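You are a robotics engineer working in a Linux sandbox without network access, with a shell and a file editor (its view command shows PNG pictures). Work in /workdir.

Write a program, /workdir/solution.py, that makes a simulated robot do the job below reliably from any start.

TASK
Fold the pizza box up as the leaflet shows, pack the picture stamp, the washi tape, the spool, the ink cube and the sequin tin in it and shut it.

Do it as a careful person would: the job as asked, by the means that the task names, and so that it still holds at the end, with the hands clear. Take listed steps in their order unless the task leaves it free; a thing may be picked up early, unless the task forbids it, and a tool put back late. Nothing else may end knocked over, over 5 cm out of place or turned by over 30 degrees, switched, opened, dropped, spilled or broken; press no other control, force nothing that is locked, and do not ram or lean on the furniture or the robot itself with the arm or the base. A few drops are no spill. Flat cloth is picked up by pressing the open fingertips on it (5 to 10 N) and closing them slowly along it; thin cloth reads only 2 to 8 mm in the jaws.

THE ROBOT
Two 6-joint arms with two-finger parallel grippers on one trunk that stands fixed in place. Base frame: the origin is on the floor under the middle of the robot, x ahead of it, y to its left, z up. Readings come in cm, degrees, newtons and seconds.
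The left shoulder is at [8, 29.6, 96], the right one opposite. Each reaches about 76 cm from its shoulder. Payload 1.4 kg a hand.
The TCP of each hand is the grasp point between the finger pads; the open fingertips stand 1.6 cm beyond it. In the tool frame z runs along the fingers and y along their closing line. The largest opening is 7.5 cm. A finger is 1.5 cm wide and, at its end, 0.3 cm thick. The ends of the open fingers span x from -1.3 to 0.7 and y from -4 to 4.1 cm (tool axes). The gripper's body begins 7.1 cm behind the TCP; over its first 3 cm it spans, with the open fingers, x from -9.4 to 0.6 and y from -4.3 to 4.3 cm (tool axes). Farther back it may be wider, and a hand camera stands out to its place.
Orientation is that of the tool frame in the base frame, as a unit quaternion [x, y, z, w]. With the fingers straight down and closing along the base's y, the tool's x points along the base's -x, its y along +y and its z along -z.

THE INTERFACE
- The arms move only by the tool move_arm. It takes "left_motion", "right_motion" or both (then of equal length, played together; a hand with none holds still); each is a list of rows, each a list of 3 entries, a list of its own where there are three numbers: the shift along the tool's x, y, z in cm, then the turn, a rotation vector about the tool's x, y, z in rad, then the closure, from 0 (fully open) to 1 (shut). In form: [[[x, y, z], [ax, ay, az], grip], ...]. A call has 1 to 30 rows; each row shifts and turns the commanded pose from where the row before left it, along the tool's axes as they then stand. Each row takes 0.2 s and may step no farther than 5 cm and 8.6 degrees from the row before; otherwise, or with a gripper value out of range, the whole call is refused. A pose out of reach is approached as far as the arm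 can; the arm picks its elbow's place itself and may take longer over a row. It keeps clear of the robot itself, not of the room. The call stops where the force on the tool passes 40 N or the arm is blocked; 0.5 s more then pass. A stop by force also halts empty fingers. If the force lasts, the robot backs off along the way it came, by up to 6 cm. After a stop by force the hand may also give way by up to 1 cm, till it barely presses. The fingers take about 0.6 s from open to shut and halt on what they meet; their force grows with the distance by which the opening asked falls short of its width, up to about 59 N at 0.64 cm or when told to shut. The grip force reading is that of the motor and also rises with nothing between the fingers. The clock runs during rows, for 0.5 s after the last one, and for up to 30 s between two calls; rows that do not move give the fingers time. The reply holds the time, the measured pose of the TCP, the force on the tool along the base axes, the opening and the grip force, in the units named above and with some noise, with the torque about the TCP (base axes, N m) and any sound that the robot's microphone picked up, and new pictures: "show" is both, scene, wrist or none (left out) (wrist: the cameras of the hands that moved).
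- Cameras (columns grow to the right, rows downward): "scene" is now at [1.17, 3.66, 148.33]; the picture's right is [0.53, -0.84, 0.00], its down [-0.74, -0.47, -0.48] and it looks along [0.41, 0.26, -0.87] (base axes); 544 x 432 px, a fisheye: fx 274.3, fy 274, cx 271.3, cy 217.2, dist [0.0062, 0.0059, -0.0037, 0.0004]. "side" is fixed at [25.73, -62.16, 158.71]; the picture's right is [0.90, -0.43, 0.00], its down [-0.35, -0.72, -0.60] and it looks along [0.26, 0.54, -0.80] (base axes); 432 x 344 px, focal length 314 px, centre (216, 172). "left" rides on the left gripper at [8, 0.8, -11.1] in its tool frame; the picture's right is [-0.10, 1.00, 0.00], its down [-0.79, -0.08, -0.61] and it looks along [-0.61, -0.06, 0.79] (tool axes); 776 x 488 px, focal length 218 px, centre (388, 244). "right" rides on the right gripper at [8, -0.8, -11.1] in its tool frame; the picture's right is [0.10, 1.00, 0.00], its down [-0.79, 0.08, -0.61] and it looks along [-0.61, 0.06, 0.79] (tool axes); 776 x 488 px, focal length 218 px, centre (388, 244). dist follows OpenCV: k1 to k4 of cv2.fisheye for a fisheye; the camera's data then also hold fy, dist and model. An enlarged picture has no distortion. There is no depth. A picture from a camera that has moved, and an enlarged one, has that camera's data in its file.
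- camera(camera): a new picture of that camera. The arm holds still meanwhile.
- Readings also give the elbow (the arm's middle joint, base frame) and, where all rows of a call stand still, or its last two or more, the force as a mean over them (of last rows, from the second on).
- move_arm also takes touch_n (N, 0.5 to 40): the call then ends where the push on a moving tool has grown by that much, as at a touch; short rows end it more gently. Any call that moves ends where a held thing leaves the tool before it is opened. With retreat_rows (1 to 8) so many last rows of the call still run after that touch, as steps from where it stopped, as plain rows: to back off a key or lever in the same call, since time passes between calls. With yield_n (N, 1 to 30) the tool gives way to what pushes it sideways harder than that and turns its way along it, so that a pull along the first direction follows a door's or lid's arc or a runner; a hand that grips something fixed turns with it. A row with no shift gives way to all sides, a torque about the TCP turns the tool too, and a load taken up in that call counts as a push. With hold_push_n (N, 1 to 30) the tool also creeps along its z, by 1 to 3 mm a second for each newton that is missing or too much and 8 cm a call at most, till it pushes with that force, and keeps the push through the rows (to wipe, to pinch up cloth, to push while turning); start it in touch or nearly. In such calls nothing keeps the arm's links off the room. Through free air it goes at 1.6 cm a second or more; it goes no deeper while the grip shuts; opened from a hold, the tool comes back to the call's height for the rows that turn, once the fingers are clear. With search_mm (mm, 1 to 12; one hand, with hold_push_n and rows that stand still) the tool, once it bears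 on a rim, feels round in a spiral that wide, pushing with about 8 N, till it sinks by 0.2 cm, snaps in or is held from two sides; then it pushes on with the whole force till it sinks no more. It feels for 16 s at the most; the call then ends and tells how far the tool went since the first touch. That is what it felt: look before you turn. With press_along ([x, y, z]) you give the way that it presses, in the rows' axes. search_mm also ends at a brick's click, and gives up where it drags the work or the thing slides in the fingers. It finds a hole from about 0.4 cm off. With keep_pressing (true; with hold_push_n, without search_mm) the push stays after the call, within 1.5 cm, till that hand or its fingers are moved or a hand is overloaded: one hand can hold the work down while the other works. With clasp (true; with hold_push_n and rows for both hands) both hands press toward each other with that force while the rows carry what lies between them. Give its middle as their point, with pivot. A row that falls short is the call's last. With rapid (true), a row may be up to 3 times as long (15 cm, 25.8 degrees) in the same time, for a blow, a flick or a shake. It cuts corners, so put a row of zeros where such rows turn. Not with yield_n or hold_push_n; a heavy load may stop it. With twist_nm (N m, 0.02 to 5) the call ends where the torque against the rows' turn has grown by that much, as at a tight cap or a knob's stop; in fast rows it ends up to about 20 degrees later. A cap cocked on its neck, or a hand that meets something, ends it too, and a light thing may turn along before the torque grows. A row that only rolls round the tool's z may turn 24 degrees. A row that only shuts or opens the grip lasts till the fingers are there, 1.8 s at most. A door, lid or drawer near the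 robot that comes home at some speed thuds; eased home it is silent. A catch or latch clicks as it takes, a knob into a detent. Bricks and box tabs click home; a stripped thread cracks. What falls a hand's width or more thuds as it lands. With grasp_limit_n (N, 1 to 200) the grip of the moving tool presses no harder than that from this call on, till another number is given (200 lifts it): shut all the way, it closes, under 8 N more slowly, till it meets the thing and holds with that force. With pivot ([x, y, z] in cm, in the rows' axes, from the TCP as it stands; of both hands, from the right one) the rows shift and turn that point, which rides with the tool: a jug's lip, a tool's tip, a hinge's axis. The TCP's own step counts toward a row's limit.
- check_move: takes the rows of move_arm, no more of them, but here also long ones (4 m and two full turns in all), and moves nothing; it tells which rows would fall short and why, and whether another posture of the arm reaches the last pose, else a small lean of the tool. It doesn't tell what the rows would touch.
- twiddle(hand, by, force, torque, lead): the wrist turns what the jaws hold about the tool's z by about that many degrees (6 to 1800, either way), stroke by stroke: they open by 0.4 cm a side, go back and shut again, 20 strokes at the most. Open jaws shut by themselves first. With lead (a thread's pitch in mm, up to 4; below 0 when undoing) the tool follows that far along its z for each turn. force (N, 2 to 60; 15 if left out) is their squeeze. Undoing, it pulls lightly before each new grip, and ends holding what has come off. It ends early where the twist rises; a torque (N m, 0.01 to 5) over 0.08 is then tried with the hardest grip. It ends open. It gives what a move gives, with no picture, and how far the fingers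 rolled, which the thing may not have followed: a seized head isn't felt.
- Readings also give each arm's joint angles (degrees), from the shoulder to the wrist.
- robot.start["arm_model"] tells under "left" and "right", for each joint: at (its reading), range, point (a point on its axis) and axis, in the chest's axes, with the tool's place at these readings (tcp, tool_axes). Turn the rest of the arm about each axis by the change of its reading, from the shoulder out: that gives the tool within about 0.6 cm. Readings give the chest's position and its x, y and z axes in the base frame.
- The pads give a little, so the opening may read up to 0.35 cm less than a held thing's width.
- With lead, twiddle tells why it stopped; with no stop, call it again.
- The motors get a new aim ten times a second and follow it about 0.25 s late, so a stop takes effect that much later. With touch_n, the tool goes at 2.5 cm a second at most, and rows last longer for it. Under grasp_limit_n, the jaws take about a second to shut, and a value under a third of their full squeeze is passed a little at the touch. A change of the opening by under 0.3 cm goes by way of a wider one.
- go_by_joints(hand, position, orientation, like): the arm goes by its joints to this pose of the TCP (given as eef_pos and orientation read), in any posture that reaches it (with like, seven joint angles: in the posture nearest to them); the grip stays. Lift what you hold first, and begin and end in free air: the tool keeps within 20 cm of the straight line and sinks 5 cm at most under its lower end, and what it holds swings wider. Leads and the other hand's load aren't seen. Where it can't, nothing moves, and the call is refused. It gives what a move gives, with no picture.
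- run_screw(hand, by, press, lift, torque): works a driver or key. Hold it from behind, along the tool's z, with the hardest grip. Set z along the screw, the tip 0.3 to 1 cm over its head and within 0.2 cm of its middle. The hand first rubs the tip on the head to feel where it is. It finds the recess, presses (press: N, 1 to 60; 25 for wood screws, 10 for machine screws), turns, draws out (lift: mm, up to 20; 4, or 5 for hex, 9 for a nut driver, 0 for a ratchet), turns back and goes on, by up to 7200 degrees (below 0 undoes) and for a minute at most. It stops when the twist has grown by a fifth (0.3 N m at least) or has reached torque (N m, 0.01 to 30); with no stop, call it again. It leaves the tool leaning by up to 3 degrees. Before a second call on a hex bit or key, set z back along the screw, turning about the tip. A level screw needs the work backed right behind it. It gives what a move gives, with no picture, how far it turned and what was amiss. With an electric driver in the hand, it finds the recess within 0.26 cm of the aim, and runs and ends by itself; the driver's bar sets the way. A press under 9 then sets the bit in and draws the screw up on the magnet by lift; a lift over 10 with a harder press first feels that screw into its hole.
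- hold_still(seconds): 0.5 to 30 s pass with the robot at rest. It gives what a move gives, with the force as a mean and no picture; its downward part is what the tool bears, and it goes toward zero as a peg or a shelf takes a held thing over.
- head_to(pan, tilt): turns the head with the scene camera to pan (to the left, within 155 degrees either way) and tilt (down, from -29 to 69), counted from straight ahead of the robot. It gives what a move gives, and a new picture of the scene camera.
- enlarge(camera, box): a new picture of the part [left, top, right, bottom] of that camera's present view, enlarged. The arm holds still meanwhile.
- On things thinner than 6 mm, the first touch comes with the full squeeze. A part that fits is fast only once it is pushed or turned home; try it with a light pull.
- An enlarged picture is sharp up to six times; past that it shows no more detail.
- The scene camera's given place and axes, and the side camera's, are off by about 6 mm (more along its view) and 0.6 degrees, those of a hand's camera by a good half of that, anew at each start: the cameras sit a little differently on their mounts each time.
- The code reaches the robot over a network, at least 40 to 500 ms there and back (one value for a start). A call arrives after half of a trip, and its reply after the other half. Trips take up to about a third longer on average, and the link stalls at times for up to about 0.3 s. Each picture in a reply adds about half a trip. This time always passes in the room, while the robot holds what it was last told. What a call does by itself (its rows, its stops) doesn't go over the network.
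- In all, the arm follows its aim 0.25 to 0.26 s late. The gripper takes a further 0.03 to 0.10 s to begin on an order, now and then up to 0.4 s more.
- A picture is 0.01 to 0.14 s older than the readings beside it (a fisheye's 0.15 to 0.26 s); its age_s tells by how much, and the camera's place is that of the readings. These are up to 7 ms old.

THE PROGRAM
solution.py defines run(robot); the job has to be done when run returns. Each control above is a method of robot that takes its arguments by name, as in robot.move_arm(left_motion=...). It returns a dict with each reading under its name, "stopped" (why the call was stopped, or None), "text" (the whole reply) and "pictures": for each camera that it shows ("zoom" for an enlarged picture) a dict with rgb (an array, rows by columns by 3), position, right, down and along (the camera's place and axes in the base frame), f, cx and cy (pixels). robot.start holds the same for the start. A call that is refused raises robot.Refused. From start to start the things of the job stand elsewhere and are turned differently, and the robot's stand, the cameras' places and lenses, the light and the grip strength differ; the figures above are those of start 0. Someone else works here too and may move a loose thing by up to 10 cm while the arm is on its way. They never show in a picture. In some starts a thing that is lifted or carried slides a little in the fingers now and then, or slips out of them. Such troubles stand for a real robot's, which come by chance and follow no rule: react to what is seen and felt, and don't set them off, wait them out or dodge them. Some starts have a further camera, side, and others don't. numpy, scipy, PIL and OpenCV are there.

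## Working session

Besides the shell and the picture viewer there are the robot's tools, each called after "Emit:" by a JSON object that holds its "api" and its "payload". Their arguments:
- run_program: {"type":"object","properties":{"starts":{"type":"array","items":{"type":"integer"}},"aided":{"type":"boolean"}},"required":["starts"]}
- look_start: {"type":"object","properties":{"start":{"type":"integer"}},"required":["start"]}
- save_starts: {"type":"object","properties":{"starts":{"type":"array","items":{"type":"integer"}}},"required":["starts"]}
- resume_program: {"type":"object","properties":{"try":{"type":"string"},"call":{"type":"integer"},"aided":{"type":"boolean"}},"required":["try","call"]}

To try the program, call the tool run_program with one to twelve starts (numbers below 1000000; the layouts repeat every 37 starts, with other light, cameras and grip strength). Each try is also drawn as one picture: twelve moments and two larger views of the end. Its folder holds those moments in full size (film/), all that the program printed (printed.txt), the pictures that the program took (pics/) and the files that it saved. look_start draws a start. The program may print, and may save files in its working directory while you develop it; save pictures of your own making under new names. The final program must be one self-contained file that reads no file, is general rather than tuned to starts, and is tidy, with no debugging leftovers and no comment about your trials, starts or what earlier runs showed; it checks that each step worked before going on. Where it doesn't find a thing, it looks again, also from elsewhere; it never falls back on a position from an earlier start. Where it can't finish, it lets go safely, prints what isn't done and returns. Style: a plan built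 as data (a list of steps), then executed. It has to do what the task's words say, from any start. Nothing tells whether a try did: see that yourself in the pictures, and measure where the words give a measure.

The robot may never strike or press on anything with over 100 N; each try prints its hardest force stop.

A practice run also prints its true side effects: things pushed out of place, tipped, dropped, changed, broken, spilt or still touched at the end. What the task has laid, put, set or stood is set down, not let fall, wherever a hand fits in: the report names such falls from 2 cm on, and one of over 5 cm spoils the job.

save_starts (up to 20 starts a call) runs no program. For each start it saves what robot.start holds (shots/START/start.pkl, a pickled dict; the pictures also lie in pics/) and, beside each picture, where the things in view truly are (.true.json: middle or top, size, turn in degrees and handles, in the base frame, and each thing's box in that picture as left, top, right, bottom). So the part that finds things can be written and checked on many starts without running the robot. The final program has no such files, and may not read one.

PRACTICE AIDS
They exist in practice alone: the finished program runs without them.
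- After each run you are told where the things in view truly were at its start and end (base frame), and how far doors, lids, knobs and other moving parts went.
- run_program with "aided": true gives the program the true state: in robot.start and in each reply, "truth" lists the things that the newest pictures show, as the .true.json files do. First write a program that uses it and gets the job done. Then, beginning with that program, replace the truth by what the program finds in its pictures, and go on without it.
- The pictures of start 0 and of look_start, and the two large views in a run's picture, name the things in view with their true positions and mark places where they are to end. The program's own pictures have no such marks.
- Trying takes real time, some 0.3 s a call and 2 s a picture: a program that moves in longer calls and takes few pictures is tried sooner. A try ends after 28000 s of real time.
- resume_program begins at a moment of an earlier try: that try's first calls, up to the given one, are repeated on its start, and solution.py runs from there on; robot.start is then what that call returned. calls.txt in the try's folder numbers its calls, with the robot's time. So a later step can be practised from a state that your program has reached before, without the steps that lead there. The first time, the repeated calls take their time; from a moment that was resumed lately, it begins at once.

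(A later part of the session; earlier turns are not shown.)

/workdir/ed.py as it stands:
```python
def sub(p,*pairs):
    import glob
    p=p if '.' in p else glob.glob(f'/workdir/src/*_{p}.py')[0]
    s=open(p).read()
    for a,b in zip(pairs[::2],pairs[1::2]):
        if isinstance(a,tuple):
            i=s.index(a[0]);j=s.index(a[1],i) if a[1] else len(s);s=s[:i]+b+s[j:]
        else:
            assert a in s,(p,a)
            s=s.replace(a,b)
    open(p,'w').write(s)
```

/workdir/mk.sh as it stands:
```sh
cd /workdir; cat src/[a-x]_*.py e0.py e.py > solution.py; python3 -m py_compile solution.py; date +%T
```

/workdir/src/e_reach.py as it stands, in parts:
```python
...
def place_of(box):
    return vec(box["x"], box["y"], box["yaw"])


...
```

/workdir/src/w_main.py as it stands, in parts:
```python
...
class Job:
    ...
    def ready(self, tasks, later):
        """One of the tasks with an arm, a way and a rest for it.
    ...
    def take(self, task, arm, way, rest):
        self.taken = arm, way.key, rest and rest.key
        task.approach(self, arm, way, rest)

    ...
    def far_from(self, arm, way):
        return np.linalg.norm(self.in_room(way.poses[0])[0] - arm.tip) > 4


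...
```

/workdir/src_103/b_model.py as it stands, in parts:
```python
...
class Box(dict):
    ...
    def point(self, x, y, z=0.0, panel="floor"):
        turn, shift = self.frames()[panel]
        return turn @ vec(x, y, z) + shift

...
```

```bash
cd /workdir && cat > p.py <<'E'
from ed import sub
sub('main','''                self.take(task, arm, way, rest)
            stops =''','''                before = place_of(self.box)
                self.take(task, arm, way, rest)
                if np.linalg.norm((place_of(self.box) - before)[:2]) > 1:
                    continue
            stops =''')
E
python3 p.py; cat src/g_pack.py
```

```text
# Packing.


def rim(good, foot, yaw):
    """Points around the top of a thing."""
    length, width, height = good.size
    ways = np.array([toward(angle) for angle in range(0, 360, 15)])
    if good.symmetry:
        ways /= abs(ways).max(1, keepdims=True)
    return foot + (ways * (length / 2, width / 2, 0)) @ spin(-Z * yaw) + height * Z


def half_size(good):
    """Half the extent of a packed thing, along the box's x and y."""
    return vec(*good.size[1::-1]) / 2


def fits(good, place, low=(-6.5, -6.4), high=(6.5, 8.9)):
    """Whether a thing at this place in the box leaves room for the wings, the flap and the back wall."""
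    return ((place - half_size(good) > low) & (place + half_size(good) < high)).all(-1)


class Pack(Task):
    """Picks a thing up from above, carries it over the wall and sets it down at its place in the box."""

    attempts = 7

    def __init__(self, good):
        self.good, self.name = good, good.name
        self.job, self.shy, self.checks, self.laid = None, 0.0, 0, False

    def prepare(self, job):
        self.job = job
        self.seek()

    def done(self, job):
        return self.name in job.packed

    def spot(self, pic, near, reach):
        found = find_good(pic, self.good, near, reach, self.job.ground)
        if found:
            self.job.goods[self.name] = found
        return found

    def seek(self):
        """Finds the thing with the head camera: where it was, on the board, in the box or between the two."""
        job = self.job
        board, box = vec(*job.room.board[:2], TABLE), job.box.point(0, 0)
        for near in (*job.goods.get(self.name, ())[:1], board, box, (board + box) / 2):
            if self.spot(job.close_up(near), near, 22):
                return
        arm = job.body.left
        for near in (board, box):
            job.go(arm, arm.pointing(near))
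            if self.spot(job.picture(arm), near, 22):
                return
        raise Trouble(f"the {self.name} is not to be seen")

    def width(self, yaw):
        return self.good.size[yaw % 180 == 90]

    @staticmethod
    def grip(foot, yaw, lean, width, rise=0.0):
        tip = foot + toward(yaw) * (sin(lean) - 0.5) + Z * (0.35 + 0.6 * sin(lean) + rise)
        return tip, hand_turn(yaw, lean, yaw), width

    def pick_turn(self, arm, key):
        """The hand's best yaw and lean to take the thing so that it can be set down in a way; None if there are none."""
        job = self.job
        foot, lies = job.goods[self.name]
        others = [rim(good, *job.goods[good.name]) for good in GOODS if good is not self.good]
        points, options = np.vstack([raised_edges(job.box), *others]), []
        for yaw, tilt in product(lies + key[0] - 90 + np.arange(0, 360, min(180, self.good.symmetry) or 15), (0, 6, 12)):
            poses = [self.grip(foot, yaw, min(43, key[1] + tilt), self.width(key[0]) + 1.5, rise) for rise in (0, 7.5)]
            margin = min(map(arm.margin, poses))
            if margin > 0:
                hits = clashes(points, poses[0]) + clashes(points, (*poses[0][:2], self.width(key[0]) - 0.6))
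                cost = 0.05 * abs(wrap(yaw - arm.bearing(foot))) + 0.7 * tilt + 2 * hits
                options.append((min(margin, 8) - cost, yaw, min(43, key[1] + tilt)))
        return max(options)[1:] if options else None

    def neighbours(self):
        """The rims of the things that are packed already, for a box at the origin."""
        return [rim(good, vec(*self.job.packed[good.name], TABLE + CARD), 90) for good in GOODS
                if good.name in self.job.packed]

    def slot(self):
        """The thing's place in the box, or the next best where a neighbour has come to lie too near."""
        places = self.good.slot + 0.3 * np.array(list(product(range(-32, 33), repeat=2)))
        places = places[fits(self.good, places, (-5.6, -6.1), (5.6, 7.6))]
        merit = -0.35 * np.linalg.norm(places - self.good.slot, axis=1) ** 0.5
        for other in GOODS:
            if other is not self.good:
                gaps = abs(places - self.job.packed.get(other.name, other.slot)) - half_size(other) - half_size(self.good)
                gap = (gaps - (0.7, 0)).max(1)
                merit += np.minimum(gap, 0.9) if other.name in self.job.packed else 0.2 * np.minimum(gap, 0.5)
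        return places[merit.argmax()]

    def ways(self, box):
        points, slot, ways = np.vstack([raised_edges(box), *self.neighbours()]), box.point(*self.slot(), CARD), []
        for key in product(range(0, 360, 90 if self.good.symmetry else 30), (5, 18, 26, 32)):
            poses = [self.grip(slot, *key, self.width(key[0]) + 0.9, rise) for rise in (8, 4, 0)]
            if not any(clashes(points, pose) for pose in poses):
                arms = [arm.name for arm in self.job.body.arms if self.pick_turn(arm, key)]
                ways.append(Way(key, poses, 0.2 * abs(key[1] - 18) + 3 * abs(cos(key[0])), None, arms))
        return ways

    def approach(self, job, arm, way, rest):
        job.park(job.other(arm))

    def sight(self, arm, key):
        """Comes down over the thing, and sees it from two heights, whose parallax tells how far down it truly lies.

        Tells its foot and the hand's yaw and lean for it; None if it has moved or is out of reach.
        """
        job, feet, slopes = self.job, [], []
        for rise in (16, 7.5):
            foot, turn = job.goods[self.name][0], self.pick_turn(arm, key)
            if not turn:
                return None
            job.go(arm, arm.raised(self.grip(foot, *turn, WIDEST), foot[2] + rise))
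            pic = job.picture(arm)
            if not self.spot(pic, foot, 14):
                return self.seek()
            feet.append(job.goods[self.name][0])
            line = feet[-1] + self.good.size[2] * Z - pic["position"]
            slopes.append(line / -line[2])
        if np.linalg.norm(feet[1] - feet[0]) > 1.5:
            return None
        (yaw, lean), parallax = turn, slopes[1] - slopes[0]
        if self.good.symmetry:
            yaw += (job.goods[self.name][1] - yaw + 45) % 90 - 45
        deeper = np.clip((feet[0] - feet[1]) @ parallax / (parallax @ parallax + 0.08), -1.0, 0.3)
        return feet[1] + (deeper - self.shy) * slopes[1], yaw, lean

    def pick(self, arm, key):
        """Follows the thing until it lies still under the hand, and lifts it. Tells where and how it was taken."""
        move, taken = self.job.body.move, next(filter(None, (self.sight(arm, key) for _ in range(4))), None)
        if not taken:
            return None
        opening = self.width(key[0]) + (1.2 if self.job.in_box(taken[0]) else 2.4)
        down = self.lower(arm, taken, opening, 0.55)
        if down:
            move(arm, *[self.grip(*taken, 0)] * 8, grasp_limit_n=16)
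        else:
            self.shy = min(0.6, self.shy + 0.3)
        held = down and self.holds(arm, key, 0.19 + 0.04 * self.checks)
        move(arm, *(self.grip(*taken, 0 if held else opening, rise) for rise in ((0, 0, 0, 7.5) if down else [7.5])), pace=1.5)
        return taken if held and self.holds(arm, key) else None

    def holds(self, arm, key, slack=0.5):
        return abs(arm.width - self.width(key[0]) + 0.1) < slack

    def lower(self, arm, where, width, lag):
        """Brings the fingertips down to a foot. Tells whether they got there, or have come to rest on something."""
        down = self.job.body.move(arm, *(self.grip(*where, width, rise) for rise in (4, 1, 0.4, 0, 0, 0)), pace=1)
        return down and arm.tip[2] < arm.command[0][2] + lag

    def set_down(self, arm, where, anyhow=False):
        self.job.go(arm, self.grip(*where, 0, 7))
        opening = arm.width + 1
        if not (self.lower(arm, where, 0, 1.0) or anyhow):
            raise Blocked(f"the {self.name} cannot be set down at its place")
        self.job.body.move(arm, *[self.grip(*where, opening)] * 5, self.grip(*where, opening, 8), pace=1.2)

    def attempt(self, job, arm, key):
        def at_slot():
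            return job.box.point(*self.slot(), CARD + self.shy), job.box["yaw"] + key[0], key[1]

        taken = self.pick(arm, key)
        if not taken:
            return
        self.laid = False
        try:
            job.go(arm, self.grip(*at_slot(), 0, 8))
            job.expect({}, 0.5, 1)
            job.look(arm)
            if self.holds(arm, key):
                self.set_down(arm, at_slot())
                job.goods[self.name] = (job.box.point(*self.slot(), CARD), job.box["yaw"] + 90)
                self.laid = True
        except Trouble:
            self.set_down(arm, taken, anyhow=True)
            raise

    def leaves_room(self, place):
        """Whether the thing leaves room for those that are still to come."""
        slots = [vec(*good.slot) for good in GOODS if good is not self.good and good.name not in self.job.packed]
        return all(np.linalg.norm(place - slot) > min(5.7, np.linalg.norm(slot - self.good.slot)) - 0.7 for slot in slots)

    def check(self, job, arm, way):
        """Looks whether the thing lies well, and whether those that were packed before still do."""
        for aside in (0, 50, -50):
            job.go(arm, arm.pointing(job.goods[self.name][0], aside))
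            if job.in_box(job.goods[self.name][0]):
                job.look(arm)
            pic = job.picture(arm)
            if self.spot(pic, job.goods[self.name][0], 10):
                break
        else:
            self.seek()
        for good in GOODS:
            found = good.name in job.packed and find_good(pic, good, job.box.point(*job.packed[good.name]), 5, job.ground)
            if found:
                job.goods[good.name], job.packed[good.name] = found, job.box.local(found[0])[:2]
                if not fits(good, job.packed[good.name], (-6.9, -6.8), (6.9, 9.3)):
                    del job.packed[good.name]
        self.checks += 1
        foot = job.goods[self.name][0]
        place = job.box.local(foot)[:2]
        well = fits(self.good, place) and self.leaves_room(place) or np.linalg.norm(place - self.slot()) < 0.5
        if self.laid and well or job.in_box(foot) and self.checks > 4:
            job.packed[self.name] = place
        if len(job.packed) == len(GOODS):
            job.room.goods_height = 1.3
```

```bash
cd /workdir && cat > p.py <<'E'
from ed import sub
sub('main',('            _, arm, way, rest = self.ready([task], later)','            stops ='),'''            arm, way = self.poise(task, later)
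''','''    def finish(self, task''','''    def poise(self, task, later):
        """Has the hands ready for an attempt, and chooses again if the box turns out to stand elsewhere."""
        for _ in range(3):
            _, arm, way, rest = self.ready([task], later)
            before = self.box.point(0, 0)
            if (arm, way.key, rest and rest.key) != self.taken or self.far_from(arm, way) or rest and not self.resting:
                self.take(task, arm, way, rest)
            if np.linalg.norm(self.box.point(0, 0) - before) < 1:
                break
        return arm, way

    def finish(self, task''')
E
python3 p.py; python3 sim.py 8 14 2>&1 | tail -4; sh mk.sh
```

```text
14 cpu 44 clock 1425 bad 0 ||rc||rc||||||||
8 cpu 47 clock 1382 bad 0 ||lc|||rc|||||||
06:57:38
```

Emit:
{"api": "run_program", "payload": {"starts": [43,53,50,51,46,47,38,64,65,70,71,72], "aided": true}}

```text
start 43: the program ran to its end; ended at 2110 s after 967 calls; force stops 2, the hardest at 42 N; side effects: none; picture: runs/106_start43/film.png
truly, at the start (base frame, cm): pizza box middle [49.9, -17.3, 74.1], turned 178.0 degrees; picture stamp middle [48.3, 22.5, 75.9], turned -153.0 degrees; pizza box inside top [49.9, -17.5, 74.3], turned 178.0 degrees; washi tape middle [51.8, 14.0, 75.7], turned -159.0 degrees; spool middle [43.2, 15.6, 76.3], turned -159.0 degrees; ink cube middle [39.5, 24.4, 75.8], turned -168.0 degrees; sequin tin middle [44.9, 31.0, 75.9], turned -159.0 degrees; pizza box right front ear middle [39.6, -5.7, 74.1], turned to -0.0 degrees (shut 90.0, open 0.0); pizza box right side middle [39.2, -16.9, 74.1], turned to -0.0 degrees (shut 90.0, open 0.0); goods board middle [45.1, 21.2, 74.4], turned -159.0 degrees; pizza box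 front wall middle [50.3, -6.1, 74.1], turned to -0.0 degrees (shut 90.0, open 0.0); pizza box wall top middle [50.4, -3.2, 74.1], turned to -0.0 degrees (shut 90.0, open 0.0); pizza box inner wall middle [50.5, -0.4, 74.1], turned to -0.0 degrees (shut 90.0, open 0.0); pizza box right back ear middle [38.8, -28.1, 74.1], turned to 0.0 degrees (shut 90.0, open 0.0); pizza box back wall middle [49.4, -28.5, 74.1], turned to -0.0 degrees (shut 90.0, open 0.0); pizza box left front ear middle [61.0, -6.5, 74.1], turned to -0.0 degrees (shut 90.0, open 0.0)
truly, at the end (base frame, cm): pizza box middle [40.6, -14.2, 74.1], turned -170.0 degrees; picture stamp middle [38.1, -18.0, 75.4], turned 101.0 degrees; pizza box inside top [40.6, -14.3, 74.3], turned -170.0 degrees; washi tape middle [44.2, -17.3, 76.5], turned 78.0 degrees; spool middle [43.1, -13.9, 75.8], turned -51.0 degrees; ink cube middle [42.9, -9.9, 75.3], turned 100.0 degrees; sequin tin middle [37.1, -12.0, 75.4], turned 121.0 degrees; pizza box right back ear middle [36.8, -23.3, 76.7], turned to 89.7 degrees (shut 90.0, open 0.0); pizza box back wall middle [42.1, -22.8, 76.7], turned to 87.7 degrees (shut 90.0, open 0.0); pizza box left back ear middle [47.3, -21.4, 76.7], turned to 89.5 degrees (shut 90.0, open 0.0); pizza box right lid wing middle [33.3, -15.9, 77.0], turned to 94.9 degrees (shut 90.0, open 0.0); pizza box right side middle [32.6, -15.6, 76.7], turned to 89.6 degrees (shut 90.0, open 0.0); pizza box lid middle [40.7, -14.8, 78.9], turned to 94.5 degrees (shut 90.0, open 0.0); goods board middle [45.1, 21.2, 74.4], turned -158.0 degrees; pizza box left lid wing middle [48.2, -13.2, 76.9], turned to 90.1 degrees (shut 90.0, open 0.0); pizza box left side middle [48.6, -12.7, 76.7],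 turned to 89.6 degrees (shut 90.0, open 0.0)
truly, parts that move: pizza box right front ear turns from 90 (shut) to 0 (open) degrees: -0 at the start, -22.8 to 155.9 on the way, 89.6 at the end; pizza box right side turns from 90 (shut) to 0 (open) degrees: -0 at the start, -0 to 146.2 on the way, 89.6 at the end; pizza box front wall turns from 90 (shut) to 0 (open) degrees: -0 at the start, -5.1 to 90.5 on the way, 89.5 at the end; pizza box wall top turns from 90 (shut) to 0 (open) degrees: -0 at the start, -0.2 to 97.4 on the way, 86.9 at the end; pizza box inner wall turns from 90 (shut) to 0 (open) degrees: -0 at the start, -0.4 to 109.5 on the way, 93.5 at the end; pizza box right back ear turns from 90 (shut) to 0 (open) degrees: 0 at the start, -23.1 to 161.7 on the way, 89.7 at the end; pizza box back wall turns from 90 (shut) to 0 (open) degrees: -0 at the start, -1.7 to 90.5 on the way, 87.7 at the end; pizza box left front ear turns from 90 (shut) to 0 (open) degrees: -0 at the start, -28.3 to 156.2 on the way, 89.6 at the end

start 53: the program ran to its end; ended at 1784 s after 820 calls; force stops 0; side effects: none; picture: runs/106_start53/film.png
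truly, at the start (base frame, cm): pizza box middle [46.9, -21.1, 74.1], turned 171.0 degrees; picture stamp middle [63.7, 13.5, 75.9], turned 170.0 degrees; pizza box inside top [46.9, -21.3, 74.3], turned 171.0 degrees; washi tape middle [61.4, 4.6, 75.7], turned 164.0 degrees; spool middle [55.6, 11.0, 76.3], turned 164.0 degrees; ink cube middle [58.0, 20.3, 75.8], turned 155.0 degrees; sequin tin middle [66.3, 22.3, 75.9], turned 164.0 degrees; pizza box right front ear middle [38.2, -8.3, 74.1], turned to -0.0 degrees (shut 90.0, open 0.0); pizza box right side middle [36.3, -19.4, 74.1], turned to -0.0 degrees (shut 90.0, open 0.0); pizza box right back ear middle [34.5, -30.4, 74.1], turned to 0.0 degrees (shut 90.0, open 0.0); pizza box front wall middle [48.7, -10.0, 74.1], turned to -0.0 degrees (shut 90.0, open 0.0); pizza box wall top middle [49.2, -7.2, 74.1], turned to -0.0 degrees (shut 90.0, open 0.0); pizza box inner wall middle [49.7, -4.4, 74.1], turned to -0.0 degrees (shut 90.0, open 0.0); pizza box back wall middle [45.1, -32.2, 74.1], turned to -0.0 degrees (shut 90.0, open 0.0); goods board middle [60.5, 14.4, 74.4], turned 164.0 degrees; pizza box right lid wing middle [33.7, -41.5, 74.1], turned to 0.0 degrees (shut 90.0, open 0.0)
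truly, at the end (base frame, cm): pizza box middle [46.8, -9.0, 74.1], turned -172.0 degrees; picture stamp middle [44.1, -12.9, 75.4], turned 97.0 degrees; pizza box inside top [46.8, -9.2, 74.3], turned -172.0 degrees; washi tape middle [50.5, -13.4, 75.2], turned 54.0 degrees; spool middle [49.4, -9.2, 75.8], turned -149.0 degrees; ink cube middle [49.2, -4.7, 75.3], turned 98.0 degrees; sequin tin middle [43.5, -6.4, 75.4], turned 84.0 degrees; pizza box right back ear middle [42.6, -18.0, 76.7], turned to 89.5 degrees (shut 90.0, open 0.0); pizza box back wall middle [48.0, -17.7, 76.7], turned to 87.7 degrees (shut 90.0, open 0.0); pizza box right lid wing middle [39.2, -10.5, 76.9], turned to 90.2 degrees (shut 90.0, open 0.0); pizza box right side middle [38.7, -10.1, 76.7], turned to 89.7 degrees (shut 90.0, open 0.0); pizza box left back ear middle [53.2, -16.6, 76.7], turned to 89.5 degrees (shut 90.0, open 0.0); pizza box lid middle [46.9, -9.7, 78.9], turned to 94.5 degrees (shut 90.0, open 0.0); goods board middle [60.5, 14.4, 74.4], turned 164.0 degrees
truly, parts that move: pizza box right front ear turns from 90 (shut) to 0 (open) degrees: -0 at the start, -36.3 to 156.3 on the way, 89.6 at the end; pizza box right side turns from 90 (shut) to 0 (open) degrees: -0 at the start, -2.7 to 150.4 on the way, 89.7 at the end; pizza box right back ear turns from 90 (shut) to 0 (open) degrees: 0 at the start, -36.7 to 162.1 on the way, 89.5 at the end; pizza box front wall turns from 90 (shut) to 0 (open) degrees: -0 at the start, -5.9 to 90.5 on the way, 89.5 at the end; pizza box wall top turns from 90 (shut) to 0 (open) degrees: -0 at the start, -1.1 to 97.2 on the way, 93.9 at the end; pizza box inner wall turns from 90 (shut) to 0 (open) degrees: -0 at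 the start, -0.1 to 102.3 on the way, 86.6 at the end; pizza box back wall turns from 90 (shut) to 0 (open) degrees: -0 at the start, -0.8 to 90.5 on the way, 87.7 at the end; pizza box right lid wing turns from 90 (shut) to 0 (open) degrees: 0 at the start, 0 to 153.8 on the way, 90.2 at the end

start 50: the program ran to its end; ended at 1581 s after 748 calls; force stops 0; side effects: none; picture: runs/106_start50/film.png
truly, at the start (base frame, cm): pizza box middle [47.0, -17.4, 74.1], turned 169.0 degrees; picture stamp middle [50.3, 10.1, 75.9], turned 110.0 degrees; pizza box inside top [46.9, -17.6, 74.3], turned 169.0 degrees; washi tape middle [41.4, 7.7, 75.7], turned 104.0 degrees; spool middle [44.1, 15.9, 76.3], turned 104.0 degrees; ink cube middle [53.4, 18.4, 75.8], turned 95.0 degrees; sequin tin middle [59.2, 12.3, 75.9], turned 104.0 degrees; pizza box right side middle [36.4, -15.4, 74.1], turned to -0.0 degrees (shut 90.0, open 0.0); goods board middle [49.5, 13.4, 74.4], turned 104.0 degrees; pizza box right front ear middle [38.5, -4.4, 74.1], turned to -0.0 degrees (shut 90.0, open 0.0); pizza box right back ear middle [34.4, -26.4, 74.1], turned to 0.0 degrees (shut 90.0, open 0.0); pizza box front wall middle [49.1, -6.4, 74.1], turned to -0.0 degrees (shut 90.0, open 0.0); pizza box wall top middle [49.6, -3.5, 74.1], turned to -0.0 degrees (shut 90.0, open 0.0); pizza box inner wall middle [50.1, -0.8, 74.1], turned to -0.0 degrees (shut 90.0, open 0.0); pizza box back wall middle [44.9, -28.5, 74.1], turned to -0.0 degrees (shut 90.0, open 0.0); pizza box right lid wing middle [33.3, -37.5, 74.1], turned to 0.0 degrees (shut 90.0, open 0.0)
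truly, at the end (base frame, cm): pizza box middle [38.8, -11.9, 74.1], turned -174.0 degrees; picture stamp middle [35.9, -16.1, 75.4], turned 96.0 degrees; pizza box inside top [38.8, -12.1, 74.3], turned -174.0 degrees; washi tape middle [42.3, -17.0, 75.2], turned 156.0 degrees; spool middle [41.4, -11.8, 75.8], turned 36.0 degrees; ink cube middle [41.4, -7.6, 75.3], turned 6.0 degrees; sequin tin middle [35.4, -9.7, 75.4], turned 36.0 degrees; pizza box right back ear middle [34.5, -20.8, 76.7], turned to 89.4 degrees (shut 90.0, open 0.0); pizza box back wall middle [39.8, -20.6, 76.7], turned to 87.6 degrees (shut 90.0, open 0.0); pizza box left back ear middle [45.0, -19.6, 76.7], turned to 89.4 degrees (shut 90.0, open 0.0); pizza box right lid wing middle [31.2, -13.1, 77.0], turned to 89.4 degrees (shut 90.0, open 0.0); pizza box lid middle [38.9, -12.6, 79.0], turned to 93.9 degrees (shut 90.0, open 0.0); pizza box right side middle [30.7, -12.8, 76.7], turned to 89.5 degrees (shut 90.0, open 0.0); pizza box left lid wing middle [46.3, -11.5, 77.0], turned to 97.8 degrees (shut 90.0, open 0.0); goods board middle [49.5, 13.3, 74.4], turned 104.0 degrees; pizza box left side middle [47.0, -11.0, 76.7], turned to 89.5 degrees (shut 90.0, open 0.0)
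truly, parts that move: pizza box right side turns from 90 (shut) to 0 (open) degrees: -0 at the start, -0 to 150.4 on the way, 89.5 at the end; pizza box right front ear turns from 90 (shut) to 0 (open) degrees: -0 at the start, -35.8 to 156.6 on the way, 89.6 at the end; pizza box right back ear turns from 90 (shut) to 0 (open) degrees: 0 at the start, -36.3 to 162.2 on the way, 89.4 at the end; pizza box front wall turns from 90 (shut) to 0 (open) degrees: -0 at the start, -4.4 to 90.5 on the way, 89.5 at the end; pizza box wall top turns from 90 (shut) to 0 (open) degrees: -0 at the start, -0.4 to 96.3 on the way, 89.2 at the end; pizza box inner wall turns from 90 (shut) to 0 (open) degrees: -0 at the start, -0.1 to 103.3 on the way, 91.3 at the end; pizza box back wall turns from 90 (shut) to 0 (open) degrees: -0 at the start, -0.6 to 90.5 on the way, 87.6 at the end; pizza box right lid wing turns from 90 (shut) to 0 (open) degrees: 0 at the start, 0 to 163.2 on the way, 89.4 at the end

start 51: the program ran to its end; ended at 1677 s after 788 calls; force stops 0; side effects: none; picture: runs/106_start51/film.png
truly, at the start (base frame, cm): pizza box middle [44.0, -9.5, 74.1], turned 153.0 degrees; picture stamp middle [36.2, 26.5, 75.9], turned -180.0 degrees; pizza box inside top [43.9, -9.7, 74.3], turned 153.0 degrees; washi tape middle [35.5, 17.3, 75.7], turned 174.0 degrees; spool middle [28.6, 22.6, 76.3], turned 174.0 degrees; ink cube middle [29.4, 32.2, 75.8], turned 165.0 degrees; sequin tin middle [37.2, 35.6, 75.9], turned 174.0 degrees; pizza box right side middle [34.4, -4.7, 74.1], turned to -0.0 degrees (shut 90.0, open 0.0); pizza box right front ear middle [39.4, 5.3, 74.1], turned to -0.0 degrees (shut 90.0, open 0.0); pizza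 box right back ear middle [29.4, -14.7, 74.1], turned to 0.0 degrees (shut 90.0, open 0.0); goods board middle [32.8, 26.8, 74.4], turned 174.0 degrees; pizza box front wall middle [49.0, 0.5, 74.1], turned to -0.0 degrees (shut 90.0, open 0.0); pizza box back wall middle [38.9, -19.6, 74.1], turned to -0.0 degrees (shut 90.0, open 0.0); pizza box wall top middle [50.3, 3.1, 74.1], turned to -0.0 degrees (shut 90.0, open 0.0); pizza box right lid wing middle [25.3, -25.1, 74.1], turned to 0.0 degrees (shut 90.0, open 0.0); pizza box inner wall middle [51.6, 5.6, 74.1], turned to -0.0 degrees (shut 90.0, open 0.0)
truly, at the end (base frame, cm): pizza box middle [39.1, -10.4, 74.1], turned 179.0 degrees; picture stamp middle [35.8, -14.9, 75.4], turned 89.0 degrees; pizza box inside top [39.1, -10.6, 74.3], turned 179.0 degrees; washi tape middle [42.2, -15.4, 75.2], turned 54.0 degrees; spool middle [41.9, -10.3, 75.8], turned 8.0 degrees; ink cube middle [42.4, -6.5, 75.3], turned 179.0 degrees; sequin tin middle [36.3, -7.6, 75.4], turned 99.0 degrees; goods board middle [32.8, 26.8, 74.4], turned 174.0 degrees; pizza box right back ear middle [33.7, -18.7, 76.7], turned to 89.7 degrees (shut 90.0, open 0.0); pizza box back wall middle [39.0, -19.2, 76.7], turned to 87.6 degrees (shut 90.0, open 0.0); pizza box left back ear middle [44.4, -18.8, 76.7], turned to 89.4 degrees (shut 90.0, open 0.0); pizza box lid middle [39.1, -11.1, 79.1], turned to 93.3 degrees (shut 90.0, open 0.0); pizza box right lid wing middle [31.4, -10.7, 77.1], turned to 89.0 degrees (shut 90.0, open 0.0); pizza box right side middle [31.0, -10.3, 76.7], turned to 89.4 degrees (shut 90.0, open 0.0); pizza box left lid wing middle [46.6, -10.9, 77.1], turned to 97.5 degrees (shut 90.0, open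 0.0); pizza box left side middle [47.3, -10.5, 76.7], turned to 89.4 degrees (shut 90.0, open 0.0)
truly, parts that move: pizza box right side turns from 90 (shut) to 0 (open) degrees: -0 at the start, -0 to 148.4 on the way, 89.4 at the end; pizza box right front ear turns from 90 (shut) to 0 (open) degrees: -0 at the start, -28 to 156.3 on the way, 89.6 at the end; pizza box right back ear turns from 90 (shut) to 0 (open) degrees: 0 at the start, -28.5 to 161.8 on the way, 89.7 at the end; pizza box front wall turns from 90 (shut) to 0 (open) degrees: -0 at the start, -4.3 to 90.5 on the way, 89.5 at the end; pizza box back wall turns from 90 (shut) to 0 (open) degrees: -0 at the start, -1 to 90.6 on the way, 87.6 at the end; pizza box wall top turns from 90 (shut) to 0 (open) degrees: -0 at the start, -0.4 to 97.2 on the way, 89.1 at the end; pizza box right lid wing turns from 90 (shut) to 0 (open) degrees: 0 at the start, 0 to 160.1 on the way, 89 at the end; pizza box inner wall turns from 90 (shut) to 0 (open) degrees: -0 at the start, -0.5 to 110.5 on the way, 91.4 at the end

start 46: the program ran to its end; ended at 1764 s after 776 calls; force stops 0; side effects: none; picture: runs/106_start46/film.png
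truly, at the start (base frame, cm): pizza box middle [45.2, -19.1, 74.1], turned 172.0 degrees; picture stamp middle [51.9, 18.2, 75.9], turned 163.0 degrees; pizza box inside top [45.2, -19.2, 74.3], turned 172.0 degrees; washi tape middle [48.5, 9.7, 75.7], turned 157.0 degrees; spool middle [43.5, 16.8, 76.3], turned 157.0 degrees; ink cube middle [47.1, 25.7, 75.8], turned 148.0 degrees; sequin tin middle [55.6, 26.7, 75.9], turned 157.0 degrees; pizza box right front ear middle [36.2, -6.4, 74.1], turned to -0.0 degrees (shut 90.0, open 0.0); pizza box right side middle [34.6, -17.5, 74.1], turned to -0.0 degrees (shut 90.0, open 0.0); goods board middle [48.8, 19.5, 74.4], turned 157.0 degrees; pizza box front wall middle [46.8, -7.9, 74.1], turned to -0.0 degrees (shut 90.0, open 0.0); pizza box right back ear middle [33.0, -28.6, 74.1], turned to 0.0 degrees (shut 90.0, open 0.0); pizza box wall top middle [47.2, -5.1, 74.1], turned to -0.0 degrees (shut 90.0, open 0.0); pizza box inner wall middle [47.6, -2.3, 74.1], turned to -0.0 degrees (shut 90.0, open 0.0); pizza box back wall middle [43.6, -30.2, 74.1], turned to -0.0 degrees (shut 90.0, open 0.0); pizza box left front ear middle [57.4, -9.5, 74.1], turned to -0.0 degrees (shut 90.0, open 0.0)
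truly, at the end (base frame, cm): pizza box middle [45.6, -4.5, 74.1], turned 173.0 degrees; picture stamp middle [41.6, -7.9, 75.4], turned 84.0 degrees; pizza box inside top [45.5, -4.7, 74.3], turned 173.0 degrees; washi tape middle [47.9, -10.1, 75.2], turned -167.0 degrees; spool middle [48.2, -5.8, 75.8], turned -166.0 degrees; ink cube middle [49.2, -1.1, 75.3], turned 84.0 degrees; sequin tin middle [43.0, -1.4, 75.4], turned 58.0 degrees; pizza box right back ear middle [39.3, -12.1, 76.7], turned to 89.9 degrees (shut 90.0, open 0.0); pizza box back wall middle [44.5, -13.2, 76.7], turned to 87.7 degrees (shut 90.0, open 0.0); goods board middle [48.7, 20.1, 74.4], turned 156.0 degrees; pizza box left back ear middle [49.8, -13.4, 76.7], turned to 89.5 degrees (shut 90.0, open 0.0); pizza box lid middle [45.5, -5.2, 79.0], turned to 94.4 degrees (shut 90.0, open 0.0); pizza box right lid wing middle [37.9, -4.0, 77.0], turned to 89.9 degrees (shut 90.0, open 0.0); pizza box right side middle [37.5, -3.5, 76.7], turned to 89.6 degrees (shut 90.0, open 0.0); pizza box right front ear middle [41.4, 4.4, 76.7], turned to 89.6 degrees (shut 90.0, open 0.0)
truly, parts that move: pizza box right front ear turns from 90 (shut) to 0 (open) degrees: -0 at the start, -28.9 to 155.9 on the way, 89.6 at the end; pizza box right side turns from 90 (shut) to 0 (open) degrees: -0 at the start, -0 to 148.7 on the way, 89.6 at the end; pizza box front wall turns from 90 (shut) to 0 (open) degrees: -0 at the start, -6.8 to 90.5 on the way, 89.5 at the end; pizza box right back ear turns from 90 (shut) to 0 (open) degrees: 0 at the start, -29.4 to 161.8 on the way, 89.9 at the end; pizza box wall top turns from 90 (shut) to 0 (open) degrees: -0 at the start, -0.1 to 97.2 on the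 way, 80 at the end; pizza box inner wall turns from 90 (shut) to 0 (open) degrees: -0 at the start, -0.1 to 110 on the way, 99 at the end; pizza box back wall turns from 90 (shut) to 0 (open) degrees: -0 at the start, -3.5 to 90.6 on the way, 87.7 at the end; pizza box left front ear turns from 90 (shut) to 0 (open) degrees: -0 at the start, -34.5 to 153.4 on the way, 89.6 at the end

start 47: the program ran to its end; ended at 1670 s after 812 calls; force stops 3, the hardest at 40 N; side effects: none; picture: runs/106_start47/film.png
truly, at the start (base frame, cm): pizza box middle [50.9, -29.0, 74.1], turned 172.0 degrees; picture stamp middle [54.2, 3.9, 75.9], turned 106.0 degrees; pizza box inside top [50.8, -29.1, 74.3], turned 172.0 degrees; washi tape middle [45.2, 2.1, 75.7], turned 100.0 degrees; spool middle [48.4, 10.2, 76.3], turned 100.0 degrees; ink cube middle [57.8, 12.1, 75.8], turned 91.0 degrees; sequin tin middle [63.3, 5.6, 75.9], turned 100.0 degrees; pizza box right front ear middle [41.8, -16.3, 74.1], turned to -0.0 degrees (shut 90.0, open 0.0); pizza box right side middle [40.2, -27.5, 74.1], turned to -0.0 degrees (shut 90.0, open 0.0); pizza box wall top middle [52.8, -15.0, 74.1], turned to -0.0 degrees (shut 90.0, open 0.0); pizza box front wall middle [52.4, -17.8, 74.1], turned to -0.0 degrees (shut 90.0, open 0.0); pizza box inner wall middle [53.2, -12.2, 74.1], turned to -0.0 degrees (shut 90.0, open 0.0); pizza box right back ear middle [38.7, -38.5, 74.1], turned to 0.0 degrees (shut 90.0, open 0.0); goods board middle [53.6, 7.3, 74.4], turned 100.0 degrees; pizza box back wall middle [49.3, -40.1, 74.1], turned to -0.0 degrees (shut 90.0, open 0.0); pizza box left front ear middle [63.0, -19.3, 74.1], turned to -0.0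 degrees (shut 90.0, open 0.0)
truly, at the end (base frame, cm): pizza box middle [44.1, -14.5, 74.1], turned -175.0 degrees; picture stamp middle [53.7, 4.8, 75.9], turned 104.0 degrees; pizza box inside top [44.1, -14.7, 74.3], turned -175.0 degrees; washi tape middle [42.2, -20.1, 75.2], turned -31.0 degrees; spool middle [48.5, -16.0, 75.8], turned -163.0 degrees; ink cube middle [46.7, -10.3, 75.3], turned 5.0 degrees; sequin tin middle [41.0, -12.4, 75.4], turned 41.0 degrees; pizza box right lid wing middle [38.6, -37.3, 76.1], turned to 97.4 degrees (shut 90.0, open 0.0); pizza box lid flap middle [46.8, -45.4, 76.0], turned to 64.0 degrees (shut 90.0, open 0.0); pizza box lid middle [46.0, -36.3, 74.2], turned to -0.0 degrees (shut 90.0, open 0.0); pizza box right back ear middle [39.5, -23.2, 76.8], turned to 91.5 degrees (shut 90.0, open 0.0); pizza box left lid wing middle [53.8, -36.0, 76.1], turned to 86.8 degrees (shut 90.0, open 0.0); pizza box back wall middle [45.1, -25.7, 74.2], turned to 0.0 degrees (shut 90.0, open 0.0); pizza box left back ear middle [50.2, -22.3, 76.8], turned to 91.3 degrees (shut 90.0, open 0.0); pizza box right side middle [35.9, -15.2, 76.7], turned to 88.9 degrees (shut 90.0, open 0.0); pizza box left side middle [52.3, -13.8, 76.7], turned to 88.9 degrees (shut 90.0, open 0.0)
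truly, parts that move: pizza box right front ear turns from 90 (shut) to 0 (open) degrees: -0 at the start, -27.8 to 156.4 on the way, 89.6 at the end; pizza box right side turns from 90 (shut) to 0 (open) degrees: -0 at the start, -0 to 148.2 on the way, 88.9 at the end; pizza box wall top turns from 90 (shut) to 0 (open) degrees: -0 at the start, -0.2 to 97.8 on the way, 83.6 at the end; pizza box front wall turns from 90 (shut) to 0 (open) degrees: -0 at the start, -2 to 90.5 on the way, 89.5 at the end; pizza box inner wall turns from 90 (shut) to 0 (open) degrees: -0 at the start, -0.3 to 110.4 on the way, 95.5 at the end; pizza box right back ear turns from 90 (shut) to 0 (open) degrees: 0 at the start, -27.9 to 161.8 on the way, 91.5 at the end; pizza box back wall turns from 90 (shut) to 0 (open) degrees: -0 at the start, -1.3 to 0.5 on the way, 0 at the end; pizza box left front ear turns from 90 (shut) to 0 (open) degrees: -0 at the start, -28.9 to 156.5 on the way, 89.6 at the end

start 38: the program ran to its end; ended at 1678 s after 817 calls; force stops 3, the hardest at 40 N; side effects: none; picture: runs/106_start38/film.png
truly, at the start (base frame, cm): pizza box middle [51.2, -23.7, 74.1], turned -6.0 degrees; picture stamp middle [51.0, 17.4, 75.9], turned 80.0 degrees; pizza box inside top [51.2, -23.5, 74.3], turned -6.0 degrees; washi tape middle [42.1, 19.7, 75.7], turned 74.0 degrees; spool middle [48.5, 25.6, 76.3], turned 74.0 degrees; ink cube middle [57.8, 23.2, 75.8], turned 65.0 degrees; sequin tin middle [59.8, 15.0, 75.9], turned 74.0 degrees; pizza box left back ear middle [41.6, -11.5, 74.1], turned to 0.0 degrees (shut 90.0, open 0.0); pizza box left lid wing middle [43.7, -0.6, 74.1], turned to 0.0 degrees (shut 90.0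, open 0.0); pizza box left side middle [40.5, -22.7, 74.1], turned to -0.0 degrees (shut 90.0, open 0.0); pizza box back wall middle [52.3, -12.5, 74.1], turned to -0.0 degrees (shut 90.0, open 0.0); pizza box lid middle [53.3, -1.9, 74.1], turned to 0.0 degrees (shut 90.0, open 0.0); pizza box left front ear middle [39.5, -33.8, 74.1], turned to -0.0 degrees (shut 90.0, open 0.0); pizza box lid flap middle [54.3, 8.3, 74.1], turned to 0.0 degrees (shut 90.0, open 0.0); pizza box front wall middle [50.1, -34.9, 74.1], turned to -0.0 degrees (shut 90.0, open 0.0)
truly, at the end (base frame, cm): pizza box middle [52.5, -16.5, 74.1], turned 24.0 degrees; picture stamp middle [53.9, -12.0, 75.4], turned 114.0 degrees; pizza box inside top [52.4, -16.4, 74.3], turned 24.0 degrees; washi tape middle [47.8, -12.5, 75.2], turned -52.0 degrees; spool middle [50.1, -17.6, 75.8], turned 8.0 degrees; ink cube middle [51.4, -21.9, 75.3], turned 24.0 degrees; sequin tin middle [56.4, -18.0, 75.4], turned 52.0 degrees; pizza box left front ear middle [51.1, -26.3, 76.7], turned to 89.6 degrees (shut 90.0, open 0.0); pizza box left side middle [45.0, -19.8, 76.7], turned to 89.5 degrees (shut 90.0, open 0.0); pizza box left lid wing middle [45.3, -19.2, 77.0], turned to 90.5 degrees (shut 90.0, open 0.0); pizza box wall top middle [55.9, -24.2, 79.3], turned to 90.1 degrees (shut 90.0, open 0.0); pizza box front wall middle [56.0, -24.5, 76.7], turned to 89.5 degrees (shut 90.0, open 0.0); pizza box inner wall middle [55.7, -23.9, 76.7], turned to 90.4 degrees (shut 90.0, open 0.0); pizza box lid flap middle [55.5, -23.4, 76.7], turned to 84.3 degrees (shut 90.0, open 0.0); pizza box lid middle [52.2, -15.9, 79.0], turned to 94.0 degrees (shut 90.0, open 0.0); goods board middle [51.9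, 21.1, 74.4], turned 74.0 degrees
truly, parts that move: pizza box left back ear turns from 90 (shut) to 0 (open) degrees: 0 at the start, -40.2 to 162.1 on the way, 89.9 at the end; pizza box left lid wing turns from 90 (shut) to 0 (open) degrees: 0 at the start, 0 to 153.4 on the way, 90.5 at the end; pizza box left side turns from 90 (shut) to 0 (open) degrees: -0 at the start, -0 to 151.4 on the way, 89.5 at the end; pizza box back wall turns from 90 (shut) to 0 (open) degrees: -0 at the start, -1.8 to 90.6 on the way, 87.9 at the end; pizza box lid turns from 90 (shut) to 0 (open) degrees: 0 at the start, -1.5 to 94 on the way, 94 at the end; pizza box left front ear turns from 90 (shut) to 0 (open) degrees: -0 at the start, -39.8 to 156.5 on the way, 89.6 at the end; pizza box lid flap turns from 90 (shut) to 0 (open) degrees: 0 at the start, 0 to 110.7 on the way, 84.3 at the end; pizza box front wall turns from 90 (shut) to 0 (open) degrees: -0 at the start, -0.2 to 90.5 on the way, 89.5 at the end

start 64: the program ran to its end; ended at 137 s after 68 calls; force stops 0; side effects: none; picture: runs/106_start64/film.png
truly, at the start (base frame, cm): pizza box middle [39.0, -29.2, 74.1], turned -9.0 degrees; picture stamp middle [43.1, 23.3, 75.9], turned 64.0 degrees; pizza box inside top [39.0, -29.0, 74.3], turned -9.0 degrees; washi tape middle [35.2, 28.0, 75.7], turned 58.0 degrees; spool middle [43.0, 31.8, 76.3], turned 58.0 degrees; ink cube middle [51.3, 27.0, 75.8], turned 49.0 degrees; sequin tin middle [50.9, 18.5, 75.9], turned 58.0 degrees; pizza box left lid wing middle [32.8, -5.7, 74.1], turned to 0.0 degrees (shut 90.0, open 0.0); pizza box left back ear middle [30.1, -16.5, 74.1], turned to 0.0 degrees (shut 90.0, open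 0.0); goods board middle [44.9, 26.2, 74.4], turned 58.0 degrees; pizza box lid middle [42.3, -7.5, 74.1], turned to 0.0 degrees (shut 90.0, open 0.0); pizza box lid flap middle [43.8, 2.6, 74.1], turned to 0.0 degrees (shut 90.0, open 0.0); pizza box back wall middle [40.7, -18.1, 74.1], turned to -0.0 degrees (shut 90.0, open 0.0); pizza box left side middle [28.4, -27.6, 74.1], turned to -0.0 degrees (shut 90.0, open 0.0); pizza box right lid wing middle [51.9, -8.6, 74.1], turned to 0.0 degrees (shut 90.0, open 0.0); pizza box right back ear middle [51.3, -19.7, 74.1], turned to 0.0 degrees (shut 90.0, open 0.0)
truly, at the end (base frame, cm): pizza box middle [39.0, -29.2, 74.1], turned -9.0 degrees; picture stamp middle [43.1, 23.3, 75.9], turned 64.0 degrees; pizza box inside top [39.0, -29.0, 74.3], turned -9.0 degrees; washi tape middle [35.2, 28.0, 75.7], turned 58.0 degrees; spool middle [43.0, 31.8, 76.3], turned 58.0 degrees; ink cube middle [51.3, 27.0, 75.8], turned 49.0 degrees; sequin tin middle [50.9, 18.5, 75.9], turned 58.0 degrees; pizza box wall top middle [36.9, -43.1, 74.1], turned to -0.0 degrees (shut 90.0, open 0.0); pizza box front wall middle [37.3, -40.3, 74.1], turned to -0.0 degrees (shut 90.0, open 0.0); pizza box left front ear middle [26.7, -38.7, 74.1], turned to -0.0 degrees (shut 90.0, open 0.0); pizza box inner wall middle [36.5, -45.9, 74.1], turned to -0.0 degrees (shut 90.0, open 0.0); pizza box left side middle [28.4, -27.6, 74.1], turned to -0.0 degrees (shut 90.0, open 0.0); pizza box right front ear middle [47.9, -41.9, 74.1], turned to -0.0 degrees (shut 90.0, open 0.0); pizza box right side middle [49.6, -30.8, 74.1], turned to -0.0 degrees (shut 90.0, open 0.0); goods board middle [44.9, 26.2, 74.4], turned 58.0 degrees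; pizza box back wall middle [40.7, -18.1, 74.1], turned to -0.0 degrees (shut 90.0, open 0.0)
truly, parts that move: pizza box left lid wing turns from 90 (shut) to 0 (open) degrees: 0 at the start, 0 to 0 on the way, 0 at the end; pizza box left back ear turns from 90 (shut) to 0 (open) degrees: 0 at the start, 0 to 0 on the way, 0 at the end; pizza box lid turns from 90 (shut) to 0 (open) degrees: 0 at the start, 0 to 0 on the way, 0 at the end; pizza box lid flap turns from 90 (shut) to 0 (open) degrees: 0 at the start, 0 to 0 on the way, 0 at the end; pizza box back wall turns from 90 (shut) to 0 (open) degrees: -0 at the start, -0 to -0 on the way, -0 at the end; pizza box left side turns from 90 (shut) to 0 (open) degrees: -0 at the start, -0 to -0 on the way, -0 at the end; pizza box right lid wing turns from 90 (shut) to 0 (open) degrees: 0 at the start, 0 to 0 on the way, 0 at the end; pizza box right back ear turns from 90 (shut) to 0 (open) degrees: 0 at the start, 0 to 0 on the way, 0 at the end

start 65: the program ran to its end; ended at 1664 s after 765 calls; force stops 0; side effects: none; picture: runs/106_start65/film.png
truly, at the start (base frame, cm): pizza box middle [32.5, -17.8, 74.1], turned -167.0 degrees; picture stamp middle [42.7, 16.6, 75.9], turned -173.0 degrees; pizza box inside top [32.6, -17.9, 74.3], turned -167.0 degrees; washi tape middle [43.1, 7.4, 75.7], turned -179.0 degrees; spool middle [35.6, 11.8, 76.3], turned -179.0 degrees; ink cube middle [35.2, 21.4, 75.8], turned 172.0 degrees; sequin tin middle [42.5, 25.8, 75.9], turned -179.0 degrees; pizza box front wall middle [30.1, -6.8, 74.1], turned to -0.0 degrees (shut 90.0, open 0.0); pizza box wall top middle [29.5, -4.0, 74.1], turned to -0.0 degrees (shut 90.0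, open 0.0); pizza box inner wall middle [28.8, -1.2, 74.1], turned to -0.0 degrees (shut 90.0, open 0.0); pizza box right front ear middle [19.6, -9.1, 74.1], turned to -0.0 degrees (shut 90.0, open 0.0); goods board middle [39.3, 16.5, 74.4], turned -179.0 degrees; pizza box left front ear middle [40.5, -4.4, 74.1], turned to -0.0 degrees (shut 90.0, open 0.0); pizza box right side middle [22.1, -20.1, 74.1], turned to 0.0 degrees (shut 90.0, open 0.0); pizza box left side middle [43.0, -15.4, 74.1], turned to -0.0 degrees (shut 90.0, open 0.0); pizza box back wall middle [35.0, -28.7, 74.1], turned to -0.0 degrees (shut 90.0, open 0.0)
truly, at the end (base frame, cm): pizza box middle [39.3, -17.5, 74.1], turned 179.0 degrees; picture stamp middle [36.0, -22.4, 75.4], turned -90.0 degrees; pizza box inside top [39.3, -17.6, 74.3], turned 179.0 degrees; washi tape middle [42.2, -23.1, 75.2], turned -135.0 degrees; spool middle [42.0, -18.5, 75.8], turned -151.0 degrees; ink cube middle [42.6, -13.6, 75.3], turned 178.0 degrees; sequin tin middle [36.3, -14.6, 75.4], turned 90.0 degrees; pizza box right back ear middle [33.9, -25.8, 76.7], turned to 89.5 degrees (shut 90.0, open 0.0); pizza box back wall middle [39.2, -26.2, 76.7], turned to 87.7 degrees (shut 90.0, open 0.0); pizza box left back ear middle [44.5, -25.9, 76.7], turned to 89.5 degrees (shut 90.0, open 0.0); pizza box lid middle [39.3, -18.2, 78.9], turned to 94.5 degrees (shut 90.0, open 0.0); pizza box right lid wing middle [31.8, -17.8, 77.0], turned to 96.4 degrees (shut 90.0, open 0.0); pizza box right side middle [31.1, -17.4, 76.7], turned to 89.6 degrees (shut 90.0, open 0.0); goods board middle [39.3, 16.5, 74.4], turned -179.0 degrees; pizza box left lid wing middle [47.0, -18.0, 76.9], turned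 to 90.1 degrees (shut 90.0, open 0.0); pizza box left side middle [47.4, -17.6, 76.7], turned to 89.7 degrees (shut 90.0, open 0.0)
truly, parts that move: pizza box front wall turns from 90 (shut) to 0 (open) degrees: -0 at the start, -1.6 to 90.5 on the way, 89.5 at the end; pizza box wall top turns from 90 (shut) to 0 (open) degrees: -0 at the start, -0.1 to 97.6 on the way, 90.2 at the end; pizza box inner wall turns from 90 (shut) to 0 (open) degrees: -0 at the start, -0.1 to 107.5 on the way, 90 at the end; pizza box right front ear turns from 90 (shut) to 0 (open) degrees: -0 at the start, -32.9 to 155.5 on the way, 89.6 at the end; pizza box left front ear turns from 90 (shut) to 0 (open) degrees: -0 at the start, -42.8 to 156.6 on the way, 89.6 at the end; pizza box right side turns from 90 (shut) to 0 (open) degrees: 0 at the start, 0 to 149.5 on the way, 89.6 at the end; pizza box left side turns from 90 (shut) to 0 (open) degrees: -0 at the start, -0 to 152.4 on the way, 89.7 at the end; pizza box back wall turns from 90 (shut) to 0 (open) degrees: -0 at the start, -12.5 to 90.5 on the way, 87.7 at the end

start 70: the program ran to its end; ended at 1986 s after 799 calls; force stops 2, the hardest at 40 N; side effects: none; picture: runs/106_start70/film.png
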